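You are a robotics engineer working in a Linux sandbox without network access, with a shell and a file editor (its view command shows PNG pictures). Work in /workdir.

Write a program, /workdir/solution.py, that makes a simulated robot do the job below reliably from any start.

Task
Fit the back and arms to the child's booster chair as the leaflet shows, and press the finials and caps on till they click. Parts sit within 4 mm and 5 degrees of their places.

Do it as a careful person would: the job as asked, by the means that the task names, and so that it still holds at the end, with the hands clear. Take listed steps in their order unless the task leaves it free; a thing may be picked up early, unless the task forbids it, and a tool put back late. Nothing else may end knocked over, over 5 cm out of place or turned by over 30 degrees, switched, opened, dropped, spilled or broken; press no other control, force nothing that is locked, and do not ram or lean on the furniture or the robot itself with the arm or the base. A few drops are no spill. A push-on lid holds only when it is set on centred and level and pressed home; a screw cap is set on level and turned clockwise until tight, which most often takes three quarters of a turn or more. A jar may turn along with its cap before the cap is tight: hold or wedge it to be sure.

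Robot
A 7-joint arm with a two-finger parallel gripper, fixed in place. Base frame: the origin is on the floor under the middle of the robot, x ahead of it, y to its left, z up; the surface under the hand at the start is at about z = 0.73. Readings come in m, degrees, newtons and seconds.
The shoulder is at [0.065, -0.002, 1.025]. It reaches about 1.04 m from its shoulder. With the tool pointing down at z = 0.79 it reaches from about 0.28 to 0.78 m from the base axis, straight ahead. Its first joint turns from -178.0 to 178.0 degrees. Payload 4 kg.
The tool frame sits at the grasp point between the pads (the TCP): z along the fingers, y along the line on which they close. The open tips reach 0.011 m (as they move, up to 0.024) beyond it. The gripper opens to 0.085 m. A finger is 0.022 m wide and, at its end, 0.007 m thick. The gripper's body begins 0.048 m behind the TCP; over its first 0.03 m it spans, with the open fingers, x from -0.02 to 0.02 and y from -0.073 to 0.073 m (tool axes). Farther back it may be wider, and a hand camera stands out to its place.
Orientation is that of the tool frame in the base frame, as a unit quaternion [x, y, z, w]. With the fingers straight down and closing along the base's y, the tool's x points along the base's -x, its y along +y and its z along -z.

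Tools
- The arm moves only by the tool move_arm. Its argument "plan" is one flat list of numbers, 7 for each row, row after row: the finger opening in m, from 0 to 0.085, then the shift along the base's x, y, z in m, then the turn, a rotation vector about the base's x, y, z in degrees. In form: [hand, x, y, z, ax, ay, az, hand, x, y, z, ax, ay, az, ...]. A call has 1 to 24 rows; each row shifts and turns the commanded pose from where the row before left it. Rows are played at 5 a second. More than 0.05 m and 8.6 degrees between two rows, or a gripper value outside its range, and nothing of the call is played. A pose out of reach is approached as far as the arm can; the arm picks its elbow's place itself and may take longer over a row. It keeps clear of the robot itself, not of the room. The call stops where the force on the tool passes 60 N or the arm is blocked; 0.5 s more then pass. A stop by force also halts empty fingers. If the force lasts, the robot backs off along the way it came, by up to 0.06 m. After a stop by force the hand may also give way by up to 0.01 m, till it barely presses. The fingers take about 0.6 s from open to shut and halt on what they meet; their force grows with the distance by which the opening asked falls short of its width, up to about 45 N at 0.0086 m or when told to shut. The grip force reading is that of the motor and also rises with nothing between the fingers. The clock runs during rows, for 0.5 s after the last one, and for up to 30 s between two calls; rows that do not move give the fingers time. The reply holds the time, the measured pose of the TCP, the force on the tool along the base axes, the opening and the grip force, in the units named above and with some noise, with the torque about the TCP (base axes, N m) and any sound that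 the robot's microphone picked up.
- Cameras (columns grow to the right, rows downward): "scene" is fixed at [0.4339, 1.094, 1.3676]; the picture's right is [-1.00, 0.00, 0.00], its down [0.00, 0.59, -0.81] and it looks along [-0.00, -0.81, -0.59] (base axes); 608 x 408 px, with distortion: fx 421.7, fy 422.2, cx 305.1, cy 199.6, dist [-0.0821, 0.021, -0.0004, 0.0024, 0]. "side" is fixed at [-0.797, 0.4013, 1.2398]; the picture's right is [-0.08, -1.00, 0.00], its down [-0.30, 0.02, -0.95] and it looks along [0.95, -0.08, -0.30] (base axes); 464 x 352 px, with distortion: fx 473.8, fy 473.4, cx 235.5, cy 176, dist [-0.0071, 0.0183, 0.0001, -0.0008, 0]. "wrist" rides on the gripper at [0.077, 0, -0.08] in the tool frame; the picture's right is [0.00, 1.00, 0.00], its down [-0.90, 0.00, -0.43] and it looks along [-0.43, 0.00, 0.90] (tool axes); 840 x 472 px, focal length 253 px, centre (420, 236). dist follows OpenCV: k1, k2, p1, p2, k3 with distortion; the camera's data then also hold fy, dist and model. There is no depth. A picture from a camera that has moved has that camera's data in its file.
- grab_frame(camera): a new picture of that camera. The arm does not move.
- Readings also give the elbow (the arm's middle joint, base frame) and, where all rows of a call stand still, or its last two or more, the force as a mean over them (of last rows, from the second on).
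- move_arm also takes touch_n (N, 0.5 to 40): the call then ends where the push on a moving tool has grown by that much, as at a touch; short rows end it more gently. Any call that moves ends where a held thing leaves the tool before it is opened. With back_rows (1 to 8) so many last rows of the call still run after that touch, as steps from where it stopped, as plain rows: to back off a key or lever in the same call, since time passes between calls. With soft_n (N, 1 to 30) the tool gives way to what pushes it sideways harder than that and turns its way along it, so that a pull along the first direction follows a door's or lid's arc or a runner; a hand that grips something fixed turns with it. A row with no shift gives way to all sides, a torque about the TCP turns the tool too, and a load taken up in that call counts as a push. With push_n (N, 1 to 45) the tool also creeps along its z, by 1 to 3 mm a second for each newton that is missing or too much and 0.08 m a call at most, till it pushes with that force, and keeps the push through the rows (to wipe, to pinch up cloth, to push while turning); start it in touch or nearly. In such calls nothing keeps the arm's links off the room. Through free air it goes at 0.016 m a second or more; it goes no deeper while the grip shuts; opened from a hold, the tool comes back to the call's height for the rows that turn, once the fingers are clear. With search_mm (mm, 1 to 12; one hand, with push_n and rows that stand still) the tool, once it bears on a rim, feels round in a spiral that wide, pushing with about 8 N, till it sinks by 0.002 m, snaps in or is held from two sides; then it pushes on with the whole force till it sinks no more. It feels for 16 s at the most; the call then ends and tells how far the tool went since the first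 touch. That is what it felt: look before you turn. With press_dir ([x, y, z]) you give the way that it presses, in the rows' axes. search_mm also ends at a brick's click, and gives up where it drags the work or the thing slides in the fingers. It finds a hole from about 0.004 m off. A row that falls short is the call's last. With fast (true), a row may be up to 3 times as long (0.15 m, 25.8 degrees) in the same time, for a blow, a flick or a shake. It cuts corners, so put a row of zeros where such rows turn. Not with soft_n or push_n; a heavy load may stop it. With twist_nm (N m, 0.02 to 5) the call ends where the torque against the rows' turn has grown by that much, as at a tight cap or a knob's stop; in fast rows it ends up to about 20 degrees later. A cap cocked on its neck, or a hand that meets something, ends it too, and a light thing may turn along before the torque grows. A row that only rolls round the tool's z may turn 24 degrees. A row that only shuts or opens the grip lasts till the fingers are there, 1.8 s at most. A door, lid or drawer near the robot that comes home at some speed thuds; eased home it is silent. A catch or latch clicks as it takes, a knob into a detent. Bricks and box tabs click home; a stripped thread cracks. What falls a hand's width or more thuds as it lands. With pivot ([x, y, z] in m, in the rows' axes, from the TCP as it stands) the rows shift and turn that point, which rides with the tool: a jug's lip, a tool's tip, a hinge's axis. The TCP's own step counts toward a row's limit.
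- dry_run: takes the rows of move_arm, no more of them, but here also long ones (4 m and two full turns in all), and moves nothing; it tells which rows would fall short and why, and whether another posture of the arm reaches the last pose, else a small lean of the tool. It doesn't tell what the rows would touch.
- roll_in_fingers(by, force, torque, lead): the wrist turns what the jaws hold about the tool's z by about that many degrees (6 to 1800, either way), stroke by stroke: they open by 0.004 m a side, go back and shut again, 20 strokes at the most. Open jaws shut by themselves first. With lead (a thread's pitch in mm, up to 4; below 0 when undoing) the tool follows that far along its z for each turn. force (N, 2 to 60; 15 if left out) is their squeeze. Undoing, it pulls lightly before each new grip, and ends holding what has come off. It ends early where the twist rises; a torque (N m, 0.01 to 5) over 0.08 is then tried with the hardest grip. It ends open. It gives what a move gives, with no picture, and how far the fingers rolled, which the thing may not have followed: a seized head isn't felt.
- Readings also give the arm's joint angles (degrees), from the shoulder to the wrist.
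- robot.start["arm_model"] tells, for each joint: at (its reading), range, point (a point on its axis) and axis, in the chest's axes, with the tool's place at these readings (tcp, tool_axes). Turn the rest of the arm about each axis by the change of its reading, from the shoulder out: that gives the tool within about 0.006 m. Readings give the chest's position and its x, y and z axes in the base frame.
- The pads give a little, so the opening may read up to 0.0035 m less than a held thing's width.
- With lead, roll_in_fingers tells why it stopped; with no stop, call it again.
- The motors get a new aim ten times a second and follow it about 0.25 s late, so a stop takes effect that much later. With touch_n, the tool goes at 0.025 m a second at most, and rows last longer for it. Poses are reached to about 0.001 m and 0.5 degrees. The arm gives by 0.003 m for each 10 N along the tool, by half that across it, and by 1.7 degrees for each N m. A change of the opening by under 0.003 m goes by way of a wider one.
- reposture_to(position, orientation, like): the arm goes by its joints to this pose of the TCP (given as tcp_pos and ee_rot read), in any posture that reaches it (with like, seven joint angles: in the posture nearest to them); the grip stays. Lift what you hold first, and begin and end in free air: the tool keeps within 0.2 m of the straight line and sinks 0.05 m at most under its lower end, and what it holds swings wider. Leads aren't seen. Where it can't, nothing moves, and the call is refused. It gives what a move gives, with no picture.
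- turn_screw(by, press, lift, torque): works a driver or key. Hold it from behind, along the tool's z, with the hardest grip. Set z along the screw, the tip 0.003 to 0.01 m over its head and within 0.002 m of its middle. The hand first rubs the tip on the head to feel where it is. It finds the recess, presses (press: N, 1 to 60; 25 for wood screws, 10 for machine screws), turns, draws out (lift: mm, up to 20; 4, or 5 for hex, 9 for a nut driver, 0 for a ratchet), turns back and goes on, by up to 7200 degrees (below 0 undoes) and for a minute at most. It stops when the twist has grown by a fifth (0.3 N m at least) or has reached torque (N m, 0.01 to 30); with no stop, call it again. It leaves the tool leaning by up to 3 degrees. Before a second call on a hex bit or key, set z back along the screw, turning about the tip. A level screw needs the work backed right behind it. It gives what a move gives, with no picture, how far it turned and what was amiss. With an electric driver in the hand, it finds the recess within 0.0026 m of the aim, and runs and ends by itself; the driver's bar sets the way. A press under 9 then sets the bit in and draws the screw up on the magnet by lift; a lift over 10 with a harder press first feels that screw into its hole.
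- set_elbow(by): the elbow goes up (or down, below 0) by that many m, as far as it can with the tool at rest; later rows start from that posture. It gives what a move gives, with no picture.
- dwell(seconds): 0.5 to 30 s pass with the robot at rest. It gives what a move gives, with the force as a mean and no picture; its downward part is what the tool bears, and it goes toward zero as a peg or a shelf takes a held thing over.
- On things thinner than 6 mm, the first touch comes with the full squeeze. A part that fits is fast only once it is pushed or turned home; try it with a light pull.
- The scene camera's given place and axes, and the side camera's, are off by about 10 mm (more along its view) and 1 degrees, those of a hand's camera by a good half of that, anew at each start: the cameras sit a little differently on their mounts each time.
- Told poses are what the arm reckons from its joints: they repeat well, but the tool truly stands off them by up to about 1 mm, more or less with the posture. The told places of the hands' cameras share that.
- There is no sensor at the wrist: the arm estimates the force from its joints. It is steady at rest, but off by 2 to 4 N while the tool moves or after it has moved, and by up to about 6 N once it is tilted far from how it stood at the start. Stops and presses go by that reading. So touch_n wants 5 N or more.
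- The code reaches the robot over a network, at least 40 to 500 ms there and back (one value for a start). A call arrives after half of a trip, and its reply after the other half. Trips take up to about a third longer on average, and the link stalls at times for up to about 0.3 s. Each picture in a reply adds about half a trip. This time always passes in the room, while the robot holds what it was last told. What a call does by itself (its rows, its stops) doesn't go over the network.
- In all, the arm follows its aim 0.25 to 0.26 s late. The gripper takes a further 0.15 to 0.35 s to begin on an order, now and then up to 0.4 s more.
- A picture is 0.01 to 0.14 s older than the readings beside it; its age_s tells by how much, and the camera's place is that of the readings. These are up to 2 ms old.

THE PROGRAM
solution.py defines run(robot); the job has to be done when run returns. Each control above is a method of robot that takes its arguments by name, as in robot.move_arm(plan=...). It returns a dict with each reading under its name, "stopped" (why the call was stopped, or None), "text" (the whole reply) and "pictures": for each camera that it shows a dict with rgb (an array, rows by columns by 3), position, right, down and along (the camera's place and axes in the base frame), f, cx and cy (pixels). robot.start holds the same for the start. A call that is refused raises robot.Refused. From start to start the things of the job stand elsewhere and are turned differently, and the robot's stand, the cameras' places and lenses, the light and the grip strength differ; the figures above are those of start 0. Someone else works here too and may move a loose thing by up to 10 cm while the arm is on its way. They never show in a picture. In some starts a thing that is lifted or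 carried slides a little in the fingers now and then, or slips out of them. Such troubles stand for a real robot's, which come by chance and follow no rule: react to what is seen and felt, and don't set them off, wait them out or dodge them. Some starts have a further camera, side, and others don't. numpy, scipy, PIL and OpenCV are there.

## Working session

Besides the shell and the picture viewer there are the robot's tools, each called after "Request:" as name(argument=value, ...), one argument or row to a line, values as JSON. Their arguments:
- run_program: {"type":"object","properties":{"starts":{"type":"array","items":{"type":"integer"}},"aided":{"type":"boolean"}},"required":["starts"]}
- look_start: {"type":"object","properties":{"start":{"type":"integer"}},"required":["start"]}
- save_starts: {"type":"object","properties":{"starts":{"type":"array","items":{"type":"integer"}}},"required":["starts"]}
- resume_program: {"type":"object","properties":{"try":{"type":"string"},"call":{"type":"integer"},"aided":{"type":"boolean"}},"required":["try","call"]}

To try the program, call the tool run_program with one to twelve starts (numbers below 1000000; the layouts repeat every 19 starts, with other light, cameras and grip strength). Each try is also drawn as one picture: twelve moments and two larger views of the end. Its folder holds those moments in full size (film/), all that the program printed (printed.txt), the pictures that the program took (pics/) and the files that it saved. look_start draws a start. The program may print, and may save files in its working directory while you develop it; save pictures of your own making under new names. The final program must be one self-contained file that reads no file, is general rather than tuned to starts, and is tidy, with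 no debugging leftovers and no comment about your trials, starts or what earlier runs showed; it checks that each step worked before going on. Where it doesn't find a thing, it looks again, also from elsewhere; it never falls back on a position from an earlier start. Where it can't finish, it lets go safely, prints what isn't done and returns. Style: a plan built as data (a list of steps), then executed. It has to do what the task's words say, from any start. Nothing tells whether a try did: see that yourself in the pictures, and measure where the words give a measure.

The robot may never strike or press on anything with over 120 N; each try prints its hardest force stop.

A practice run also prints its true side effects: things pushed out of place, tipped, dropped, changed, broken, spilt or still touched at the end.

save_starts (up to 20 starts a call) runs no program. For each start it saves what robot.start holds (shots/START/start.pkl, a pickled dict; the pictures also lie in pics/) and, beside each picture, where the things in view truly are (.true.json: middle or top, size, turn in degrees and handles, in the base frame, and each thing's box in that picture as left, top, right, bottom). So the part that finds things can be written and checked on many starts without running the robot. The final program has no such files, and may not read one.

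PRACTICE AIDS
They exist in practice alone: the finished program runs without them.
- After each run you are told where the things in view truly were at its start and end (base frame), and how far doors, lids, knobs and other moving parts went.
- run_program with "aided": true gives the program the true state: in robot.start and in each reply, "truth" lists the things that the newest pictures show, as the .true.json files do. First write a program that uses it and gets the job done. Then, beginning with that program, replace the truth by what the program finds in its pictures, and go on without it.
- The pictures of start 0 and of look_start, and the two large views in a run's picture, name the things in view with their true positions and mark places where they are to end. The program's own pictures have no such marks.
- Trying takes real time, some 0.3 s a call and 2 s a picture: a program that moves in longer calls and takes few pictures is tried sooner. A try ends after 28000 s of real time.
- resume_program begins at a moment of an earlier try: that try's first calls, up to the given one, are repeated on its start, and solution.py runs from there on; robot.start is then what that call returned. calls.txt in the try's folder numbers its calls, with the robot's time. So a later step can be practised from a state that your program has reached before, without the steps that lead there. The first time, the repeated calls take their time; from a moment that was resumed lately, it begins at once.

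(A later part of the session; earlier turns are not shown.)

```bash
cd /workdir; cat src/a_core.py src/b_shapes.py src/c_parts.py
```

```text
from collections import namedtuple
from contextlib import contextmanager, suppress
from itertools import islice

import cv2
import numpy as np
from scipy.spatial.transform import Rotation

UP = np.array([0.0, 0.0, 1.0])
DOWN = np.diag([1.0, -1.0, -1.0])
MM = 0.001


class Trouble(Exception):
    """A step did not work out."""


class Slipped(Trouble):
    """The part is no longer between the fingers."""


class NoWay(Trouble):
    """The hand cannot get there; it has not moved."""


# --------------------------------------------------------------------------- geometry

def heading(degrees):
    a = np.radians(degrees)
    return np.stack([np.cos(a), np.sin(a), np.zeros_like(a)], -1)


def bearing(v):
    return np.degrees(np.arctan2(v[..., 1], v[..., 0]))


def wrap(degrees):
    return (degrees + 180.0) % 360.0 - 180.0


def norm(v):
    return np.linalg.norm(v, axis=-1)


def dot(a, b):
    return (a * b).sum(-1)


def unit(v):
    return v / np.maximum(norm(v), 1e-12)[..., None]


def apart(a, b):
    """Level distance between two places."""
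    return norm(a[..., :2] - b[..., :2])


def at_height(p, z):
    return np.array([p[0], p[1], z], float)


def turn(vector):
    """Rotation matrix of a rotation vector in degrees."""
    return cv2.Rodrigues(np.radians(np.asarray(vector, float)))[0]


def turn_between(a, b):
    """Rotation vector (degrees, base axes) that takes orientation a to b."""
    return Rotation.from_matrix(b @ a.T).as_rotvec(degrees=True)


def turn_onto(a, b):
    """The least rotation that takes direction a to direction b."""
    axis = np.cross(a, b)
    return turn(unit(axis) * np.degrees(np.arctan2(norm(axis), a @ b)))


def hand(yaw, pitch=0.0, roll=0.0):
    """Fingers down, camera toward yaw; pitch swings the tips to the camera's side, roll to tool y."""
    angles = np.stack(np.broadcast_arrays(yaw, -roll, -pitch), -1)
    return Rotation.from_euler("ZXY", angles, degrees=True).as_matrix() @ DOWN


class Pose:
    """A place with an orientation, or an array of them."""

    def __init__(self, p=(0, 0, 0), R=None):
        self.p = np.array(p, float)
        self.R = np.eye(3) if R is None else np.array(R, float)

    @classmethod
    def flat(cls, p, yaw):
        return cls(p, hand(np.asarray(yaw, float)) @ DOWN)

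    @property
    def yaw(self):
        return bearing(self.R[:, 0])

    @property
    def lean(self):
        return float(np.degrees(np.arccos(np.clip(self.R[2, 2], -1, 1))))

    def __call__(self, points):
        return np.asarray(points, float) @ self.R.T + self.p

    def __mul__(self, other):
        return Pose((self.R @ other.p[..., None])[..., 0] + self.p, self.R @ other.R)

    def __getitem__(self, index):
        return Pose(self.p[index], self.R[index])

    def inverse(self):
        return Pose(-self.R.T @ self.p, self.R.T)

    def local(self, points):
        return (np.asarray(points, float) - self.p) @ self.R

    def shifted(self, d):
        return Pose(self.p + d, self.R)

    def raised(self, dz):
        return self.shifted(np.multiply.outer(dz, UP))

    def nudged(self, d):
        """Moved by d[:3] (m) and turned by d[3:] (degrees), both in its own axes."""
        return self * Pose(d[:3], turn(d[3:6]))

    def turned(self, rotation, about):
        return Pose(about + rotation @ (self.p - about), rotation @ self.R)

    def carry(self, balls):
        """Balls (x, y, z, radius) given in this frame, in the outer one."""
        centres = balls[:, :3] @ self.R.swapaxes(-1, -2) + self.p[..., None, :]
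        return np.concatenate([centres, np.broadcast_to(balls[:, 3:], centres.shape[:-1] + (1,))], -1)


def gather(poses):
    return Pose([pose.p for pose in poses], [pose.R for pose in poses])


def rod(a, b, radius):
    """A row of balls from a to b."""
    count = int(np.ceil(norm(np.subtract(a, b)) / radius)) + 1
    return np.column_stack([np.linspace(a, b, count), np.full(count, radius)])


def behind(balls, eye, points):
    """Which of the points the balls hide from the eye."""
    to, rays = balls[:, :3] - eye, points - eye
    along = unit(rays) @ to.T
    grazing = np.sqrt(np.maximum(dot(to, to) - balls[:, 3] ** 2, 1e-9))
    return ((along > grazing) & (along < norm(rays)[..., None])).any(-1)


# --------------------------------------------------------------------------- shapes

# What sets a surface off from the table's wood, as weights of red, green and blue.
PALE, RED, LIGHT = np.array([-1.0, 0.0, 1.0]), np.array([1.0, -1.0, 0.0]), np.full(3, 0.5)
DARK, WHITE = -LIGHT, np.array([-0.8, -2.0, 2.8])


def rim_edges(points, outward, eye):
    """Normals of the planes through the eye that touch a level rim at these points."""
    normals = unit(np.cross(np.cross(UP, outward), points - eye))
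    return normals * np.sign((normals * outward).sum(1, keepdims=True))


class Lathe:
    """A turned solid round z, from (height, radius) pairs in mm."""

    def __init__(self, tint, profile):
        self.tint = tint
        self.z, self.r = np.array(profile, float).T * MM
        self.top = self.z[-1] * UP
        heights = np.linspace(self.z[0] + 0.004, self.z[-1] - 0.004, int(np.ptp(self.z) / 0.006) + 1)
        self.balls = np.array([[0, 0, z, self.radius(z + np.linspace(-3, 3, 7) * MM).max()] for z in heights])

    def radius(self, z):
        return np.interp(z, self.z, self.r)

    def distance(self, p):
        side = np.hypot(p[..., 0], p[..., 1]) - self.radius(p[..., 2])
        end = np.maximum(self.z[0] - p[..., 2], p[..., 2] - self.z[-1])
        return np.where((side > 0) & (end > 0), np.hypot(side, end), np.maximum(side, end))

    def edges(self, eye):
        """Points and normals of the outline as seen from the eye."""
        z = np.arange(self.z[0] + 0.0005, self.z[-1], 0.0025)
        r = self.radius(z)
        slope = (self.radius(z + 1e-5) - r) / 1e-5
        cosine = (r + slope * (eye[2] - z)) / max(np.hypot(eye[0], eye[1]), 1e-6)
        z, r, slope, angle = (v[abs(cosine) < 1] for v in (z, r, slope, np.degrees(np.arccos(cosine.clip(-1, 1)))))
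        points, normals = [], []
        for side in (-1, 1):
            out = heading(bearing(eye) + side * angle)
            points.append(out * r[:, None] + np.outer(z, UP))
            normals.append(unit(out - np.outer(slope, UP)))
        out = heading(np.arange(0.0, 360.0, 15.0) + bearing(eye))
        for height, radius in zip(self.z, self.r):
            points.append(out * radius + height * UP)
            normals.append(rim_edges(points[-1], out, eye))
        points, normals = np.vstack(points), np.vstack(normals)
        beside = points + 0.00025 * normals
        along = unit(beside - eye)[:, None] * (0.1 * np.linspace(-1, 1, 61) ** 3)[:, None]
        outer = self.distance(beside[:, None] + along).min(1) > 0.00015
        return points[outer], normals[outer]


class Slab:
    """A board with round corners; sizes in mm. With solid, its sides are tinted like its top."""

    def __init__(self, tint, length, width, low, high, corner, middle=(0, 0), solid=False):
        self.tint, self.solid = tint, solid
        self.half = np.array([length, width, high - low]) * MM / 2
        self.middle, self.top = np.array([*middle, (low + high) / 2]) * MM, np.array([*middle, high]) * MM
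        core, points, outward = self.half[:2] - corner * MM, [], []
        for quarter, signs in enumerate([(1, 1), (-1, 1), (-1, -1), (1, -1)]):
            a, b = np.r_[core * signs, 0], np.r_[core * (-signs[1], signs[0]), 0]
            straight = np.linspace(a, b, int(norm(a - b) / 0.004) + 2)
            points += [a] * 3 + list(straight)
            outward += list(heading(90.0 * quarter + np.r_[22, 45, 68, np.full(len(straight), 90)]))
        self.outward = np.array(outward)
        self.rim = np.array(points) + self.outward * corner * MM + self.middle
        radius = 1.2 * self.half.min()
        counts = np.maximum(np.round(self.half / radius * 1.3), 1).astype(int)
        steps = [np.linspace(-1, 1, n) * max(h - self.half.min(), 0) if h > radius else [0.0]
                 for h, n in zip(self.half, np.maximum(counts, 2))]
        grid = np.stack(np.meshgrid(*steps), -1).reshape(-1, 3) + self.middle
        self.balls = np.column_stack([grid, np.full(len(grid), radius)])

    def distance(self, p):
        out = abs(p - self.middle) - self.half
        return np.linalg.norm(np.maximum(out, 0), axis=-1) + np.minimum(out.max(-1), 0)

    def edges(self, eye):
        facing = ((eye - self.rim) * self.outward).sum(1) > 0
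        above = np.sign(eye[2] - self.middle[2])
        points = self.rim + np.outer(np.where(facing & self.solid, -above, above), UP) * self.half[2]
        return points, rim_edges(points, self.outward, eye)


class Ring:
    """A level edge such as a hole's mouth, on a face that looks up (1) or down (-1); sizes in mm.

    Only the part within span degrees of the eye's side counts."""

    def __init__(self, x, y, z, diameter, tint=DARK, span=180, face=1):
        self.middle, self.radius = np.array([x, y, z]) * MM, diameter * MM / 2
        self.tint, self.span, self.face = tint, span, face

    def edges(self, eye):
        in_sight = self.face * unit(eye - self.middle)[2] > 0.1
        out = heading(np.linspace(-1, 1, 49)[1:48 * int(in_sight):2] * self.span + bearing(eye - self.middle))
        points = self.middle + self.radius * out
        return points, rim_edges(points, out, eye)


class Foot:
    """The near side of a peg's lower end, which stands out against a dark hole."""
    tint = LIGHT

    def __init__(self, shape):
        self.shape = shape

    def edges(self, eye):
        points, normals = self.shape.edges(eye)
        keep = (points[:, 2] < 0.035) & (normals @ heading(bearing(eye)) > 0.55)
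        return points[keep], normals[keep]


class Outline:
    """The edges of some shapes together, each point with its tint."""

    def __init__(self, *pieces):
        self.pieces = [piece for piece in pieces if piece.tint is not None]

    def edges(self, eye):
        found = [(*piece.edges(eye), piece.tint) for piece in self.pieces]
        return (np.vstack([f[0] for f in found]), np.vstack([f[1] for f in found]),
                np.vstack([np.tile(f[2], (len(f[0]), 1)) for f in found]))


def sign(tint, length, width, z, inset, outset, middle=(0, 0), count=32):
    """What to search for: (inner point, outer point, tint) round an outline; sizes in mm."""
    slab = Slab(tint, length, width, z, z + 1, min(length, width) / 2 if length == width else 2, middle)
    way = np.r_[0, np.cumsum(np.linalg.norm(np.diff(slab.rim, axis=0), axis=1))]
    return [(slab.rim[i] - inset * MM * slab.outward[i], slab.rim[i] + outset * MM * slab.outward[i], tint)
            for i in np.searchsorted(way, (np.arange(count) + 0.5) / count * way[-1])]


class Rest(namedtuple("Rest", "signs period pose", defaults=[Pose()])):
    """A way to lie on a level surface, and the signs by which it is found; they look alike after a turn by period."""

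    def ways(self, found):
        """The poses that a thing may have whose signs show at found."""
        return [found.nudged([0, 0, 0, 0, 0, yaw]) * self.pose for yaw in range(0, 360, self.period or 360)]


class Kind(Outline):
    """A part in its own axes: its shape, how it may lie and how it is handled.

    marks show on it where it lies and rims in the hand; spins leave it alike; stages are the heights
    over its place (mm) at which it is lined up on its way down."""

    def __init__(self, name, solids, marks=(), rims=(), rests=(), grips=(), hooks=(), spins=range(0, 360, 15), stages=()):
        super().__init__(*solids, *marks)
        self.name, self.solids, self.rests, self.grips, self.hooks = name, solids, rests, grips, hooks
        self.balls, self.round, self.in_hand = solids[0].balls, isinstance(solids[0], Lathe), Outline(*solids, *rims)
        self.middle = self.balls[:, :3].mean(0)
        self.spins, self.stages = Pose.flat(np.zeros((len(spins), 3)), spins), np.array(stages) * MM

    def distance(self, points):
        return np.min([solid.distance(points) for solid in self.solids], axis=0)


CAMERA, CAMERA_AXES = np.array([0.077, 0.0, -0.08]), np.array([[0, 1, 0], [-0.9, 0, -0.43], [-0.43, 0, 0.9]]).T


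def fingertip(gap):
    """How far the fingertips stand beyond the TCP at this opening."""
    return float(np.interp(gap, [0.0, 0.02, 0.04, 0.06, 0.085], [0.0243, 0.0238, 0.022, 0.0185, 0.011]))


class Grip:
    """Ways to take a part where it is this wide, as the tool in the part's axes; sizes in mm.

    The pads meet it at this height and at one of the places along it, bite short of the fingertips.
    After a rolled grasp it turns flat to the pads, which gives the hold.
    A rough grip only serves to move it elsewhere on the table."""

    def __init__(self, width, height, bite, pitches, places=(0,), yaws=(0,), rolls=(0,), rough=False):
        self.width, self.opening, self.rough = width * MM, (width + 15) * MM, rough
        x, yaw, pitch, roll = (v.ravel() for v in np.meshgrid(places, yaws, pitches, rolls))
        self.depth, points = fingertip(self.width) - bite * MM, np.column_stack([x, 0 * x, 0 * x + height]) * MM
        self.grasps, self.holds = (Pose(points - self.depth * R[..., 2], R) for R in (hand(yaw, pitch, roll), hand(yaw, pitch)))
        self.costs = (x / 50) ** 2 + rough


HOOK_OPENING = 0.07


def hooks(slab, depth, yaws):
    """Tool poses with both fingertips behind a side of the slab, depth (mm) below its top."""
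    poses = []
    for yaw in yaws:
        for pitch in range(0, 45, 4):
            out = abs(heading(yaw)) @ slab.half + 0.008 + depth * MM * np.tan(np.radians(pitch))
            corner, R = slab.middle + out * heading(yaw) + (slab.half[2] - depth * MM) * UP, hand(yaw, pitch)
            poses.append(Pose(corner - R @ [-0.011, 0, fingertip(HOOK_OPENING)], R))
    return poses


def hand_balls(gap):
    """The gripper, its camera and the wrist as balls in the tool's axes."""
    tip, inner, shut = fingertip(gap), gap / 2, 1 - gap / 0.085
    balls = [rod((0, -0.016, -0.07), (0, 0.016, -0.07), 0.022), rod((0, 0, -0.108), (0, 0, -0.14), 0.041),
             rod((0, 0, -0.17), (0, 0, -0.31), 0.047), rod((0.056, -0.032, -0.15), (0.056, 0.032, -0.15), 0.02),
             [[-0.04, 0, -0.097, 0.027], [0.055, 0, -0.112, 0.012], [0.083, 0, -0.092, 0.023]]]
    for side in (-1, 1):
        knuckle = (0, side * (0.06 - 0.007 * shut), -0.088 + 0.024 * shut)
        balls += [rod((0, side * (inner + 0.021), tip - 0.049), knuckle, 0.012), rod(knuckle, (0, side * 0.03, -0.085), 0.012)]
        for x in (-1, 1):
            balls += [rod((x * 0.007, side * (inner + 0.004), tip - 0.004), (x * 0.007, side * (inner + 0.004), tip - 0.02), 0.0042),
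                      rod((x * 0.005, side * (inner + 0.008), tip - 0.026), (x * 0.005, side * (inner + 0.008), tip - 0.034), 0.008),
                      rod((x * 0.01, side * (inner + 0.011), tip - 0.043), (x * 0.01, side * 0.013, -0.075), 0.0095)]
    return np.vstack(balls)


# --------------------------------------------------------------------------- the kit

TABLE, RACK_TOP, SEAT_TOP, CUSHION_TOP = 0.73, 0.755, 0.776, 0.788
POST_FOOT = [(-20, 4.5), (-18, 6), (0, 6), (0.01, 9.6), (4, 10.4), (9, 10.9), (14, 8.2), (22, 10.8), (31, 11.4),
             (38, 11.3), (52, 9.7), (63, 8.3), (68, 10.5), (74.99, 11.9)]
LEANS, ACROSS = (0, 10, -10, 20, -20, 30), (90, -90, 70, -70)


def lying(shape, pitch):
    """A turned part on its side (90) or upside down (180) with its middle over the origin."""
    middle = (shape.z[0] + shape.z[-1]) / 2 * UP
    return Pose(shape.r.max() * UP if pitch < 180 else middle, turn([0, -pitch, 0])) * Pose(-middle)


def peg(name, profile, grip, waists, rims=()):
    shape = Lathe(WHITE, profile)
    width = 2 * shape.r.max() / MM
    signs = sign(1.2 * PALE + 2 * LIGHT, np.ptp(shape.z) / MM, width, width / 2, width / 2 - 1, 6, count=28)
    return Kind(name, [shape], rims=rims, rests=[Rest(signs, 180, lying(shape, 90))], stages=(42, 29),
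                grips=[Grip(*grip, LEANS + (-30, -45, -60))] + [Grip(*waist, 8, ACROSS, rough=True) for waist in waists])


def knob(name, shape, grip, tint):
    signs = sign(tint, grip[0], grip[0], grip[1], 7, 10, count=8)
    return Kind(name, [shape], [Ring(0, 0, 0, 10.5, face=-1)], stages=(28, 16),
                rests=[Rest(signs, 0), Rest(signs, 45, lying(shape, 90)), Rest(signs, 0, lying(shape, 180))],
                grips=[Grip(*grip, LEANS + (-30, -45)), Grip(*grip, LEANS[:3], (-7, 7), rough=True),
                       Grip(*grip, (-60, -90, 90, -120, -150, 150), rough=True)])


BACK_POST = peg("back post", POST_FOOT + [(75, 7.6), (151, 7.6), (151.01, 5), (192.5, 5), (197, 2.6)],
                (15, 145, 10), [(15, 95), (22.6, 35), (15, 130)], [Ring(0, 0, 75, 23.8, DARK, 75), Ring(0, 0, 75, 15.2, LIGHT, 75)])
ARM_POST = peg("arm post", POST_FOOT + [(75, 5), (95.6, 5), (99.6, 2.7)], (10, 87, 8), [(22.6, 35), (12, -10)])
SPINDLE = peg("spindle", [(-20, 3), (-18, 4), (0, 4.1), (18, 5.9), (30, 6.8), (55, 7.1), (70, 6.8), (110, 5.3), (145, 4.1),
                          (152, 4), (162.7, 1.8)], (9.2, 136, 10), [(14, 58), (12, 20), (11, 105)])
FINIAL = knob("finial", Lathe(RED, [(0, 7.6), (2, 9.6), (5, 10.6), (10, 11.1), (14, 10.7), (17, 9.6), (19.5, 7.3), (21, 3.5)]),
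              (22, 10, 7), 2.5 * RED)
CAP = knob("cap", Lathe(DARK, [(0, 10.4), (12, 10.5), (15, 9), (16.5, 4)]), (21, 9, 6), 1.8 * DARK)
BOARD = Slab(LIGHT, 195, 29.3, 0, 11.7, 9.4)
ARMREST = Kind("armrest", [BOARD], [Ring(81.7, 0, 12, 15.2), Ring(-68.1, 0, 12, 10.2)],
               rests=[Rest(sign(3 * LIGHT, 195, 29, 12, 6, 6, count=40), 180)],
               grips=[Grip(30, 6, 4, LEANS, (5, 20, -12, -30, -50), (0, 180)),
                      Grip(30, 6, 4, LEANS + (40,), (50, 75, -75), (0, 180), rough=True)],
               hooks=hooks(BOARD, 10, (90, 270)), spins=(0,), stages=(138, 126, 85, 68, 48, 29, 16))
RAIL = Kind("crest rail", [Slab(RED, 248.5, 19, 1.2, 33.5, 5.7, solid=True)],
            [Ring(x, 0, 34, 9.7) for x in (-108, 108)] + [Ring(36 * i, 0, 1, 9.7, face=-1) for i in range(-3, 4)],
            rests=[Rest(sign(2.5 * RED, 249, 19, 24, 8, 16, count=40), 180),
                   Rest(sign(2.5 * RED, 249, 33, 14, 8, 12, count=40), 180, Pose([0, 0.0173, 0.0095], turn([90, 0, 0]))),
                   Rest(sign(2.5 * RED, 249, 19, 24, 8, 16, count=40), 180, Pose([0, 0, 0.0347], turn([180, 0, 0])))],
            grips=[Grip(20, 22, 10, LEANS, (0, 25, -25, -50), rolls=(0, 14, -14)), Grip(20, 22, 10, LEANS, (-70, -100), rough=True)],
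            spins=(0, 180), stages=(62, 50, 34, 16))
PLANK, CUSHION = Slab(LIGHT, 258.4, 228.3, -46, -1, 16), Slab(PALE, 174.3, 168.3, 0, 10, 5, (0, -18.1), solid=True)
SEAT = Kind("seat", [PLANK, CUSHION],
            [Ring(36 * i, 92, 0, 15 if abs(i) == 3 else 12) for i in range(-3, 4)] + [Ring(x, -58, 0, 15) for x in (-108, 108)],
            rests=[Rest(sign(2.5 * PALE, 172, 171, 8, 12, 12), 90)],
            hooks=hooks(CUSHION, 8.5, range(0, 360, 90)) + hooks(PLANK, 32, range(0, 360, 90)))

# The parts in the leaflet's order, each with its place in the seat's axes.
CHAIR = [(kind, Pose.flat(np.array([x, y, z]) * MM, yaw)) for kind, row, y, z, yaw in [
    (BACK_POST, (-108, 108), 92, 0, 0), (ARM_POST, (-108, 108), -58, 0, 0), (ARMREST, (-108, 108), 9.5, 75, 90),
    (SPINDLE, (0, -36, 36, -72, 72), 92, 0, 0), (RAIL, (0,), 92, 151, 0),
    (FINIAL, (-108, 108), 92, 185, 0), (CAP, (-108, 108), -58, 87, 0)] for x in row]
PEGS, KNOBS = (BACK_POST, ARM_POST, SPINDLE), (FINIAL, CAP)
RACK_HOLES = [(kind, Pose([x * MM, y * MM, 0])) for kind, x, y in [
    (BACK_POST, 100, 24), (BACK_POST, 100, -24), (ARM_POST, -100, 24), (ARM_POST, -100, -24),
    (SPINDLE, 50, 24), (SPINDLE, 0, 24), (SPINDLE, -50, -24), (SPINDLE, 0, -24), (SPINDLE, 50, -24)]]
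RACK = Kind("rack", [Slab(None, 237, 84, -25, 0, 2)], [Ring(*place.p / MM, 11 if kind is SPINDLE else 14) for kind, place in RACK_HOLES])


def rack_signs(filled):
    """Pale pegs at the holes that are filled, dark mouths at the others, on a greenish board."""
    signs = sign(-8 * RED, 237, 84, 0, 8, 12, count=12)
    for (_, place), full in zip(RACK_HOLES, filled):
        if full:
            signs += [s for z in (24, 56) for s in sign(3 * PALE, 10, 10, z, 5, 17, place.p[:2] / MM, 3)]
        else:
            signs += sign(2 * DARK, 10, 10, 0, 5, 9, place.p[:2] / MM, 4)
    return signs
```

```bash
cd /workdir; cat src/h_job.py
```

```text
# --------------------------------------------------------------------------- the work

# Where the pads meet a part, and how far it may be off along and about the tool's axes there.
PADS = np.array([0, 0, 0.017])
PEG_PLAY = np.array([0.001, 0.001, 0.0004, 1.2, 2.5, 1.0])
BAR_PLAY = np.array([0.0003, 0.0007, 0.0004, 0.5, 1.5, 0.7])
KNOB_PLAY = np.array([0.0007, 0.001, 0.001, 0, 0, 0])
FOOT_PLAY = np.array([0, 0, 0, 0, 2.0, 0])
SWINGS = (2.5, 5, 8, 11, 14, 17, 21, 25, 30)

# How high a peg is over its place when its foot bears on the rim of the hole.
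ON_RIM = 0.0185

# Places to look from, as polar poses with the bearing counted from the seat's.
OVERVIEW = [(-20, 0.41, 1.08, 0, 15, 0), (-17, 0.55, 1.08, 0, 30, 0), (20, 0.55, 1.08, 0, 30, 0), (22, 0.41, 1.08, 0, 15, 0)]
LOOKOUTS = [OVERVIEW + [(0, 0.6, 1.05, -70, 0, 0)],
            [(side, 0.45, 1.03, 0, 0, 0) for side in (50, 25, 0, -20, -38)],
            [(side, 0.7, 1.06, 0, 25, 0) for side in (-22, -8, 8, 24, 40)]]

# Where to try next after a miss: offsets toward the camera and across (m).
PECKS = np.array([(0, 0), (0, 0), (1.5, 0), (-1.5, 0), (0, 1.5), (0, -1.5), (3, 0), (-3, 0),
                  (2, 2), (-2, -2), (2, -2), (-2, 2)]) * MM


class Fitter:
    def __init__(self, robot):
        self.robot, self.arm, self.world = robot, Arm(robot), World()
        self.kin, self.planner = self.arm.kin, Planner(self.world, self.arm.kin)
        self.hold = self.origin = None

    @property
    def held(self):
        return next(iter(self.world.guests(self.arm)), None)

    def body(self):
        """The hand and what it holds, as balls in the tool's axes."""
        held = self.held
        return np.vstack([hand_balls(self.arm.gap)] + ([held.place.carry(held.kind.balls)] if held else []))

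    def look(self, at_held=False):
        """A picture from the hand; the next move starts from where the hand truly is."""
        arm = self.arm
        arm.aim = arm.pose
        return View(arm.picture(), self.world.mount, arm.pose.carry(hand_balls(arm.gap) if at_held else self.body()))

    def travel(self, goal, opening=None):
        arm, held = self.arm, self.held
        arm.raise_elbow()
        opening = arm.opening if opening is None else opening
        body = self.body() if held else np.vstack([self.body(), hand_balls(opening)])
        rows = Route(self.world, self.kin, arm.aim, goal, body, [held]).rows
        arm.opening = opening
        arm.move(*rows)

    # ---- finding things

    def survey(self):
        """Finds the seat, the table round it and all the parts."""
        arm, world, kin = self.arm, self.world, self.kin
        world.forget()
        views = [View(picture, body=arm.pose.carry(self.body()) if name == "wrist" else None)
                 for name, picture in self.robot.start["pictures"].items()]
        found = []
        for view in views:
            chart = Chart([view], kin.shoulder, 0.95, 0.008)
            found += chart.search(*SEAT.rests[0][:2], SEAT_TOP, abs(apart(chart.xy, kin.shoulder) - 0.65) < 0.3, 1)
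        seat = max(found, key=lambda f: f[0])[1].p
        out, radius = kin.outward(seat), min(apart(seat, kin.shoulder) - 0.03, 0.61)
        arm.face(out)
        views = []
        arm.opening = 0.0
        for side, *polar in OVERVIEW + [(0, radius, 1.01, -70, 0, 0)]:
            arm.move(kin.pose([out + side, *polar]))
            views.append(self.look())
        if not (world.find_seat(Chart(views[1:3], seat, 0.2, 0.005)) and world.calibrate(views)):
            raise Trouble("the seat was not found")
        if not world.find_rack(Chart(views, world.seat.pose.p, 0.52, 0.004)):
            raise Trouble("the rack was not found")
        world.ground = Ground(views, world.things, kin.shoulder)
        self.travel(kin.pose([out, radius + 0.03, 0.91, 60, 0, 0]), 0.085)
        views.append(self.look())
        world.calibrate(views)
        world.take_stock(views)
        world.ground = Ground(views, world.things, kin.shoulder)
        if world.missing():
            self.search(LOOKOUTS[1:])
        world.tidy = False

    def views_from(self, poses):
        """Pictures from those of the poses that the hand can get to."""
        views = []
        for pose in poses:
            if self.kin.slack(pose) > 0 and self.world.clearance(pose.carry(self.body()), [self.held]) > 0.015:
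                with suppress(NoWay):
                    self.travel(pose, 0.0)
                    views.append(self.look())
        return views

    def look_closely(self, thing):
        """Finds the thing anew in views from all sides, or drops it from the list; gives those views."""
        world, thing.unsure = self.world, False
        views = self.views_from(self.planner.viewpoints(thing.middle))
        if len(views) > 1:
            world.things.remove(thing)
            if found := world.find_fallen(thing.kind, views, thing.middle, 0.14):
                thing.put(found.pose, found.host)
                world.things.append(thing)
        return views

    def search(self, lookouts=LOOKOUTS):
        """Looks over the table again, from more places for as long as a part is missing."""
        world, views = self.world, []
        for polars in lookouts:
            out = self.kin.outward(world.seat.pose.p)
            views = views[-7:] + self.views_from(self.kin.pose(np.add(polars, [out, 0, 0, 0, 0, 0])))
            if views:
                world.take_stock(views)
            for thing in world.spare():
                if thing.unsure:
                    views += self.look_closely(thing)[::2]
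            if not world.missing():
                return

    def check(self, host, view, ignoring=()):
        """Puts the place of the seat or the rack right; gives its pose as this view has it."""
        fit = self.world.fit_host(host, [view], SETTLED, ignoring=ignoring)
        if fit.support < 0.4:
            raise Trouble(f"the {host.kind.name} is not where it was")
        host.put(Pose.flat(at_height(fit.pose.p, host.pose.p[2]), fit.pose.yaw))
        return fit.pose

    # ---- taking and setting down

    def approach(self, thing, grasp, opening):
        """Brings the open hand over the thing, looks where it is now and comes down to the grasp."""
        arm, world = self.arm, self.world
        tool = thing.pose * grasp
        over = max(thing.bounds()[1][2], SEAT_TOP + 0.012) + 0.012 + fingertip(opening) - tool.p[2]
        self.travel(tool.raised(over), opening)
        view = self.look()
        if thing.host:
            self.check(thing.host, view)
        fit = world.fit(thing, [view])
        if fit.support < (0.15 if thing.host else 0.4):
            raise Trouble(f"the {thing.kind.name} is not where it was")
        thing.put(fit.pose, thing.host)
        tool = fit.pose * grasp
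        if arm.feel(tool.raised(over - 0.004), tool, step=0.005) and arm.pose.p[2] > tool.p[2] + 0.003:
            raise Trouble(f"the hand met something on its way to the {thing.kind.name}")

    def take(self, choice):
        arm, thing = self.arm, choice.thing
        if thing is self.held:
            return
        thing.unsure = True
        self.approach(thing, choice.grasp, choice.grip.opening)
        arm.grip(0.0)
        if abs(arm.gap - choice.grip.width) > 0.0035:
            raise Trouble(f"the {thing.kind.name} is not between the fingers")
        aimed, self.origin = thing.pose * choice.grasp, Choice(0, thing, thing.pose, host=thing.host)
        off = np.r_[arm.pose.local(aimed.p), turn_between(arm.pose.R, aimed.R) @ arm.pose.R] * [1, 0, 1, 0, 1, 0]
        thing.put(arm.pose.nudged(off) * choice.hold.inverse(), arm)
        self.hold, arm.held_by, thing.unsure = thing.place, choice.grip, False
        arm.move(arm.aim.raised(0.04), step=0.014)

    def let_go(self, pose, host):
        """Opens the fingers and lifts the hand clear of the part, which is then at this pose."""
        arm, held = self.arm, self.held
        held.put(pose, host)
        arm.grip(arm.gap + 0.018)
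        arm.move(arm.aim.raised(max(held.bounds()[1][2] + 0.008 + fingertip(arm.opening) - arm.aim.p[2], 0.03)), step=0.02)

    def set_down(self, choice):
        """Sets the held part down on the table, or into a place on its host."""
        thing, host = self.held, choice.host
        tool = choice.target * thing.place.inverse()
        self.travel(tool.raised(thing.kind.stages[0] if host else 0.03))
        if host:
            place, clicks = host.pose.inverse() * choice.target, self.arm.clicks
            self.lower(host, place)
            self.press(host, place, clicks)
        else:
            self.arm.feel(tool.raised(-0.003))
            self.let_go(choice.target, None)

    def pull(self, choice):
        """Draws a thing over the table with two fingers hooked behind it."""
        arm, thing = self.arm, choice.thing
        shift = choice.target.p - thing.pose.p
        self.approach(thing, choice.grasp, HOOK_OPENING)
        start, slack = arm.aim, 0.008 * unit(shift)
        hooked = start.shifted(slack - 0.006 * UP * (choice.grasp.p[2] > 0))
        arm.feel(hooked, hooked.shifted(shift), newtons=35.0, step=0.005)
        thing.put(thing.pose.shifted((arm.pose.p - hooked.p) * [1, 1, 0]))
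        arm.feel(Pose(at_height(arm.aim.p - slack, start.p[2] + 0.006), start.R), newtons=30.0)
        arm.play(arm.rows_through([arm.aim.raised(0.045)], 0.02, 8.5))
        self.search()

    def rearrange(self, thing, target, ghosts=()):
        """Moves a part to where it is handier for its way to the target, and clear of the ghosts; False if it can't."""
        picks, shoulder = self.planner.picks(thing, rough=True), self.kin.shoulder
        with self.world.imagining(list(ghosts)):
            choice = self.planner.parking(thing, picks, target)
        if choice.cost < np.inf:
            self.take(choice)
            self.set_down(choice)
        elif self.held:
            self.set_down(self.origin)
        elif (choice := self.planner.pulling(thing, 0.1)).cost < np.inf:
            self.pull(choice)
        else:
            return apart(thing.pose.p, shoulder) > apart(self.world.seat.pose.p, shoulder) + 0.1 and self.draw_seat(0.06)
        return True

    def draw_seat(self, length):
        """Pulls the seat nearer by up to this length, after clearing its way; False if there is no room for that."""
        world, seat = self.world, self.world.seat
        for _ in range(8):
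            choice = self.planner.pulling(seat, length)
            if choice.cost == np.inf:
                return False
            ghosts = [Thing(SEAT, Pose(p, seat.pose.R)) for p in np.linspace(seat.pose.p, choice.target.p, 3)[1:]]
            ghosts += [Thing(kind, choice.target * place) for kind, place in CHAIR if kind not in KNOBS]
            for thing in world.spare():
                gaps = [(host.distance(thing.balls[:, :3]) - thing.balls[:, 3]).min() for host in (seat, *ghosts[:2])]
                if thing.host is None and min(gaps[1:]) < min(gaps[0] - 0.002, 0.015):
                    if not self.rearrange(thing, choice.target * next(at for kind, at in CHAIR if kind is thing.kind), ghosts):
                        return False
                    break
            else:
                self.pull(choice)
                return True
        return False

    def draw_seat_near(self):
        for _ in range(4):
            length = self.planner.too_far()
            if not length or not self.draw_seat(length + 0.015):
                return

    def lay_out(self):
        """Moves the parts that the hand could not get at once the chair has grown beside them."""
        world, seat = self.world, self.world.seat
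        for _ in range(10):
            for thing in [t for t in world.spare() if t.host is None]:
                first = [kind for kind, _ in CHAIR].index(thing.kind)
                ghosts = [Thing(kind, seat.pose * place) for kind, place in CHAIR[:first + thing.kind.round + 1]
                          if kind is not thing.kind]
                with world.imagining(ghosts):
                    handy = any(costs.min() < 9 for _, costs, *_ in self.planner.picks(thing, rough=True))
                if not handy and self.rearrange(thing, seat.pose * CHAIR[first][1], ghosts):
                    break
            else:
                return

    # ---- fitting

    def tool_for(self, pose):
        """The tool pose that brings the held part to this pose; a round one keeps its spin and a slight lean."""
        held = self.held
        now = self.arm.aim * held.place
        if held.kind.round:
            foot = held.kind.solids[0].z[0] * UP
            R = now.R if now.lean < 1.5 else turn_onto(now.R[:, 2], pose.R[:, 2]) @ now.R
            pose = Pose(pose(foot) - R @ foot, R)
        return pose * held.place.inverse()

    def check_held(self, view, floor, widest, slides):
        """Puts right how the part sits in the fingers: it may have swung by up to widest, or slid down by one of the slides."""
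        held, kind, tool = self.held, self.held.kind, self.arm.pose
        play = PEG_PLAY if kind in PEGS else KNOB_PLAY if kind in KNOBS else BAR_PLAY
        pads, hiders, swung = tool * Pose(PADS), self.world.hiders(held), turn_between(self.hold.R, held.place.R)[1]

        def rated(slide, swing):
            guess = (tool * self.hold.turned(turn([0, swung + swing, 0]), PADS)).raised(-slide)
            fit = Fit(kind.in_hand, guess, [view], np.maximum(play, [0, 0, 0.0025 * bool(slide), 0, 0, 0]), 0.003, hiders, floor,
                      frame=pads, shade=1.0 if kind in PEGS else 0.5)
            return (fit.support - 0.35) * fit.count - 7 * bool(slide) - 3 * bool(swing) - abs(swing) / 5, fit, slide

        swings = [side * swing for swing in SWINGS for side in (1, -1) if swing <= widest and kind not in KNOBS]
        _, fit, slide = max([rated(slide, 0) for slide in (0, *slides)] + [rated(0, swing) for swing in swings], key=lambda f: f[0])
        if fit.support > 0.25:
            held.put(fit.pose, self.arm)
            self.hold = held.place if slide else self.hold
        if kind in PEGS and held.pose.p[2] > floor + 0.02:
            held.put(Fit(Outline(Foot(kind.solids[0])), held.pose, [view], FOOT_PLAY, 0.004, hiders, frame=pads).pose, self.arm)
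        return fit

    def sight(self, host, place, widest, slides=()):
        """Looks at the host and the held part; gives the part's target and how high its highest end is over it."""
        view, held = self.look(at_held=True), self.held
        target = self.check(host, view) * place
        self.check_held(view, target.p[2] + 0.002, widest, slides)
        points = held.kind.balls[:, :3]
        return target, (held.pose(points) - target(points))[:, 2].max()

    def lower(self, host, place):
        """Brings the held part down into its place on the host, lining it up stage by stage."""
        arm, held, peg = self.arm, self.held, self.held.kind in PEGS
        stages, stage, lowest, pecks = [*held.kind.stages, -0.006, -0.02], 0, len(held.kind.stages) - 1, list(PECKS)
        target, lift = self.sight(host, place, 8, (0.009, 0.015) if peg else (0.005,))
        while pecks:
            aside = turn([0, 0, bearing(arm.aim.R[:, 1]) + 90]) @ [*pecks[0], 0]
            over, under = (self.tool_for(target.shifted(aside).raised(height)) for height in stages[stage:stage + 2])
            touched = arm.feel(over, over, under, newtons=9.0, step=0.003) or arm.pose.p[2] > under.p[2] + 0.003
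            slid = held.pose.p[2] - target.p[2] - ON_RIM
            if touched and peg and slid > 0.004:
                held.put(held.pose.raised(-slid), arm)
                self.hold, stage = held.place, lowest
            target, lift = self.sight(host, place, 8 if peg and (touched or stage < lowest) else 30)
            if touched and lift < (0.012 if peg else 0.005):
                return
            if not touched and stage <= lowest and lift < stages[stage + 1] + 0.005:
                stage += 1
                continue
            stage, pecks = min(stage, lowest), pecks[1:]
            lifted = [held.pose.raised(0.003)] * peg + [target.raised(lift + 0.003), target.raised(max(stages[stage], lift + 0.003))]
            arm.feel(*map(self.tool_for, lifted), newtons=15.0)
            target, lift = self.sight(host, place, 8)
        arm.feel(self.tool_for(target.raised(stages[0])), newtons=15.0)
        raise Trouble(f"the {held.kind.name} does not go into its place")

    def press(self, host, place, clicks):
        """Presses the held part home and lets go; a knob that has not clicked by then is pressed with the shut fingers."""
        arm, thing = self.arm, self.held
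        for newtons in (10.0, 18.0):
            arm.feel(arm.aim.raised(-0.006), newtons=newtons, step=0.002)
            if thing.kind not in KNOBS or arm.clicks > clicks:
                return self.let_go(host.pose * place, host)
        self.let_go(host.pose * place, host)
        self.push_home(thing)

    def push_home(self, thing):
        """Presses a part that sits at its place with the shut fingers."""
        arm, tool, clicks = self.arm, self.planner.pressing(thing), self.arm.clicks
        thing.unsure = True
        self.travel(tool.raised(0.025), 0.0)
        arm.feel(tool.raised(-0.025), newtons=35.0 if thing.kind in KNOBS else 12.0)
        arm.move(tool.raised(0.03), step=0.02)
        if thing.kind in KNOBS and arm.clicks == clicks and arm.clicks <= sum(t.fitted for t in self.world.things if t.kind in KNOBS):
            raise Trouble(f"the {thing.kind.name} did not click")

    def sits(self, thing, views):
        """Whether the views show the part within the allowed bounds of its place on the seat."""
        seat = self.world.fit_host(self.world.seat, views, SETTLED, ignoring=[thing]).pose
        fit, target = self.world.fit(thing, views, SEATED if len(views) == 1 else FALLEN, 0.004, 0.5), seat * thing.place
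        return fit.support > 0.4 and norm(fit.pose(thing.kind.middle) - target(thing.kind.middle)) < 0.004 and fit.pose.lean < 4

    def verify(self, thing):
        """Checks that the part sits in its place, from more sides if one look leaves that open."""
        views, thing.unsure = [self.look()], True
        self.check(self.world.seat, views[0], [thing])
        if not (self.sits(thing, views) or self.sits(thing, views + self.views_from(self.planner.viewpoints(thing.middle)[:4]))):
            raise Trouble(f"the {thing.kind.name} does not sit in its place")
        thing.fitted, thing.unsure = True, False

    def fetch(self, kind, place):
        """Takes a part of this kind so that it can be brought to its place; one that is out of the rack goes first."""
        world, planner = self.world, self.planner
        for limit in range(20, 80, 10):
            target, spare = world.seat.pose * place, sorted(world.spare(kind), key=lambda t: apart(t.middle, self.kin.shoulder))
            for things in ([self.held], ) if self.held else ([t for t in spare if t.host is not world.rack], spare):
                choice = cheapest(planner.direct(thing, target) for thing in things)
                if choice.cost < limit:
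                    self.take(choice)
                    return choice._replace(host=world.seat)
                if things and not self.held and (length := planner.too_far()) and self.draw_seat(length + 0.015):
                    break
                if any(self.rearrange(thing, target) for thing in things):
                    break
            else:
                break
        raise Trouble(f"there is no way to bring the {kind.name} to its place" if spare else f"no {kind.name} was found")

    def fit(self, kind, place):
        """Fits a part of this kind at its place on the seat."""
        seat = self.world.seat
        thing = self.world.standing_at(seat.pose * place)
        if thing and thing.kind is kind and thing.host is seat:
            thing.put(seat.pose * place, seat)
            self.push_home(thing)
        else:
            choice = self.fetch(kind, place)
            thing = choice.thing
            self.set_down(choice)
        self.verify(thing)

    def finish(self):
        """Lifts the hand clear and checks all parts once more."""
        world = self.world
        views = self.views_from(self.kin.pose(np.add(OVERVIEW[::-1], [self.kin.outward(world.seat.pose.p), 0, 0, 0, 0, 0])))
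        for thing in world.guests(world.seat):
            if world.fit(thing, views, SEATED, 0.004, 0.5).support < 0.3:
                print(f"The {thing.kind.name} at {thing.place.p[0] / MM:.0f} mm is not clearly seen in its place.")

    # ---- after trouble

    def back_off(self):
        """Lifts the hand out of the work; unless it still holds a part, it opens first."""
        arm, held = self.arm, self.held
        if not arm.held_by:
            arm.grip(arm.opening or min(arm.gap + 0.018, 0.085))
        if held and not arm.held_by:
            held.put(self.origin.target, self.origin.host)
            held.unsure = True
        rises = [rise for rise in (0.0, 0.03, 0.06, 0.09) if not rise or self.kin.slack(arm.aim.raised(rise)) > 0]
        arm.play(arm.rows_through([arm.aim.raised(rises[-1])], 0.02, 8.5))

    def recover(self):
        self.back_off()
        if not self.world.tidy:
            self.search()

    def give_up(self):
        """Puts a held part back and lifts the hand."""
        with suppress(Trouble):
            self.back_off()
            if self.held:
                self.set_down(self.origin._replace(host=None))


Step = namedtuple("Step", "words action arguments", defaults=[()])
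PLAN = [Step("find the parts", Fitter.survey),
        Step("draw the seat within reach", Fitter.draw_seat_near),
        Step("lay the parts out within reach", Fitter.lay_out),
        *[Step(f"fit the {kind.name} at {place.p[0] / MM:.0f} mm", Fitter.fit, (kind, place)) for kind, place in CHAIR],
        Step("look the chair over", Fitter.finish)]
TRIES = 6


def attempt(fitter, step):
    """Carries out a step, taking stock anew after each failure; False if it can't be done."""
    for count in range(TRIES):
        try:
            if count:
                fitter.recover()
            step.action(fitter, *step.arguments)
            return True
        except (Trouble, fitter.robot.Refused) as trouble:
            print(f"Trying to {step.words}: {trouble}.")
    return False


def run(robot):
    fitter = Fitter(robot)
    for done, step in enumerate(PLAN):
        if not attempt(fitter, step):
            fitter.give_up()
            print("Not done:", "; ".join(left.words for left in PLAN[done:]))
            return
    print("The chair is put together.")
```

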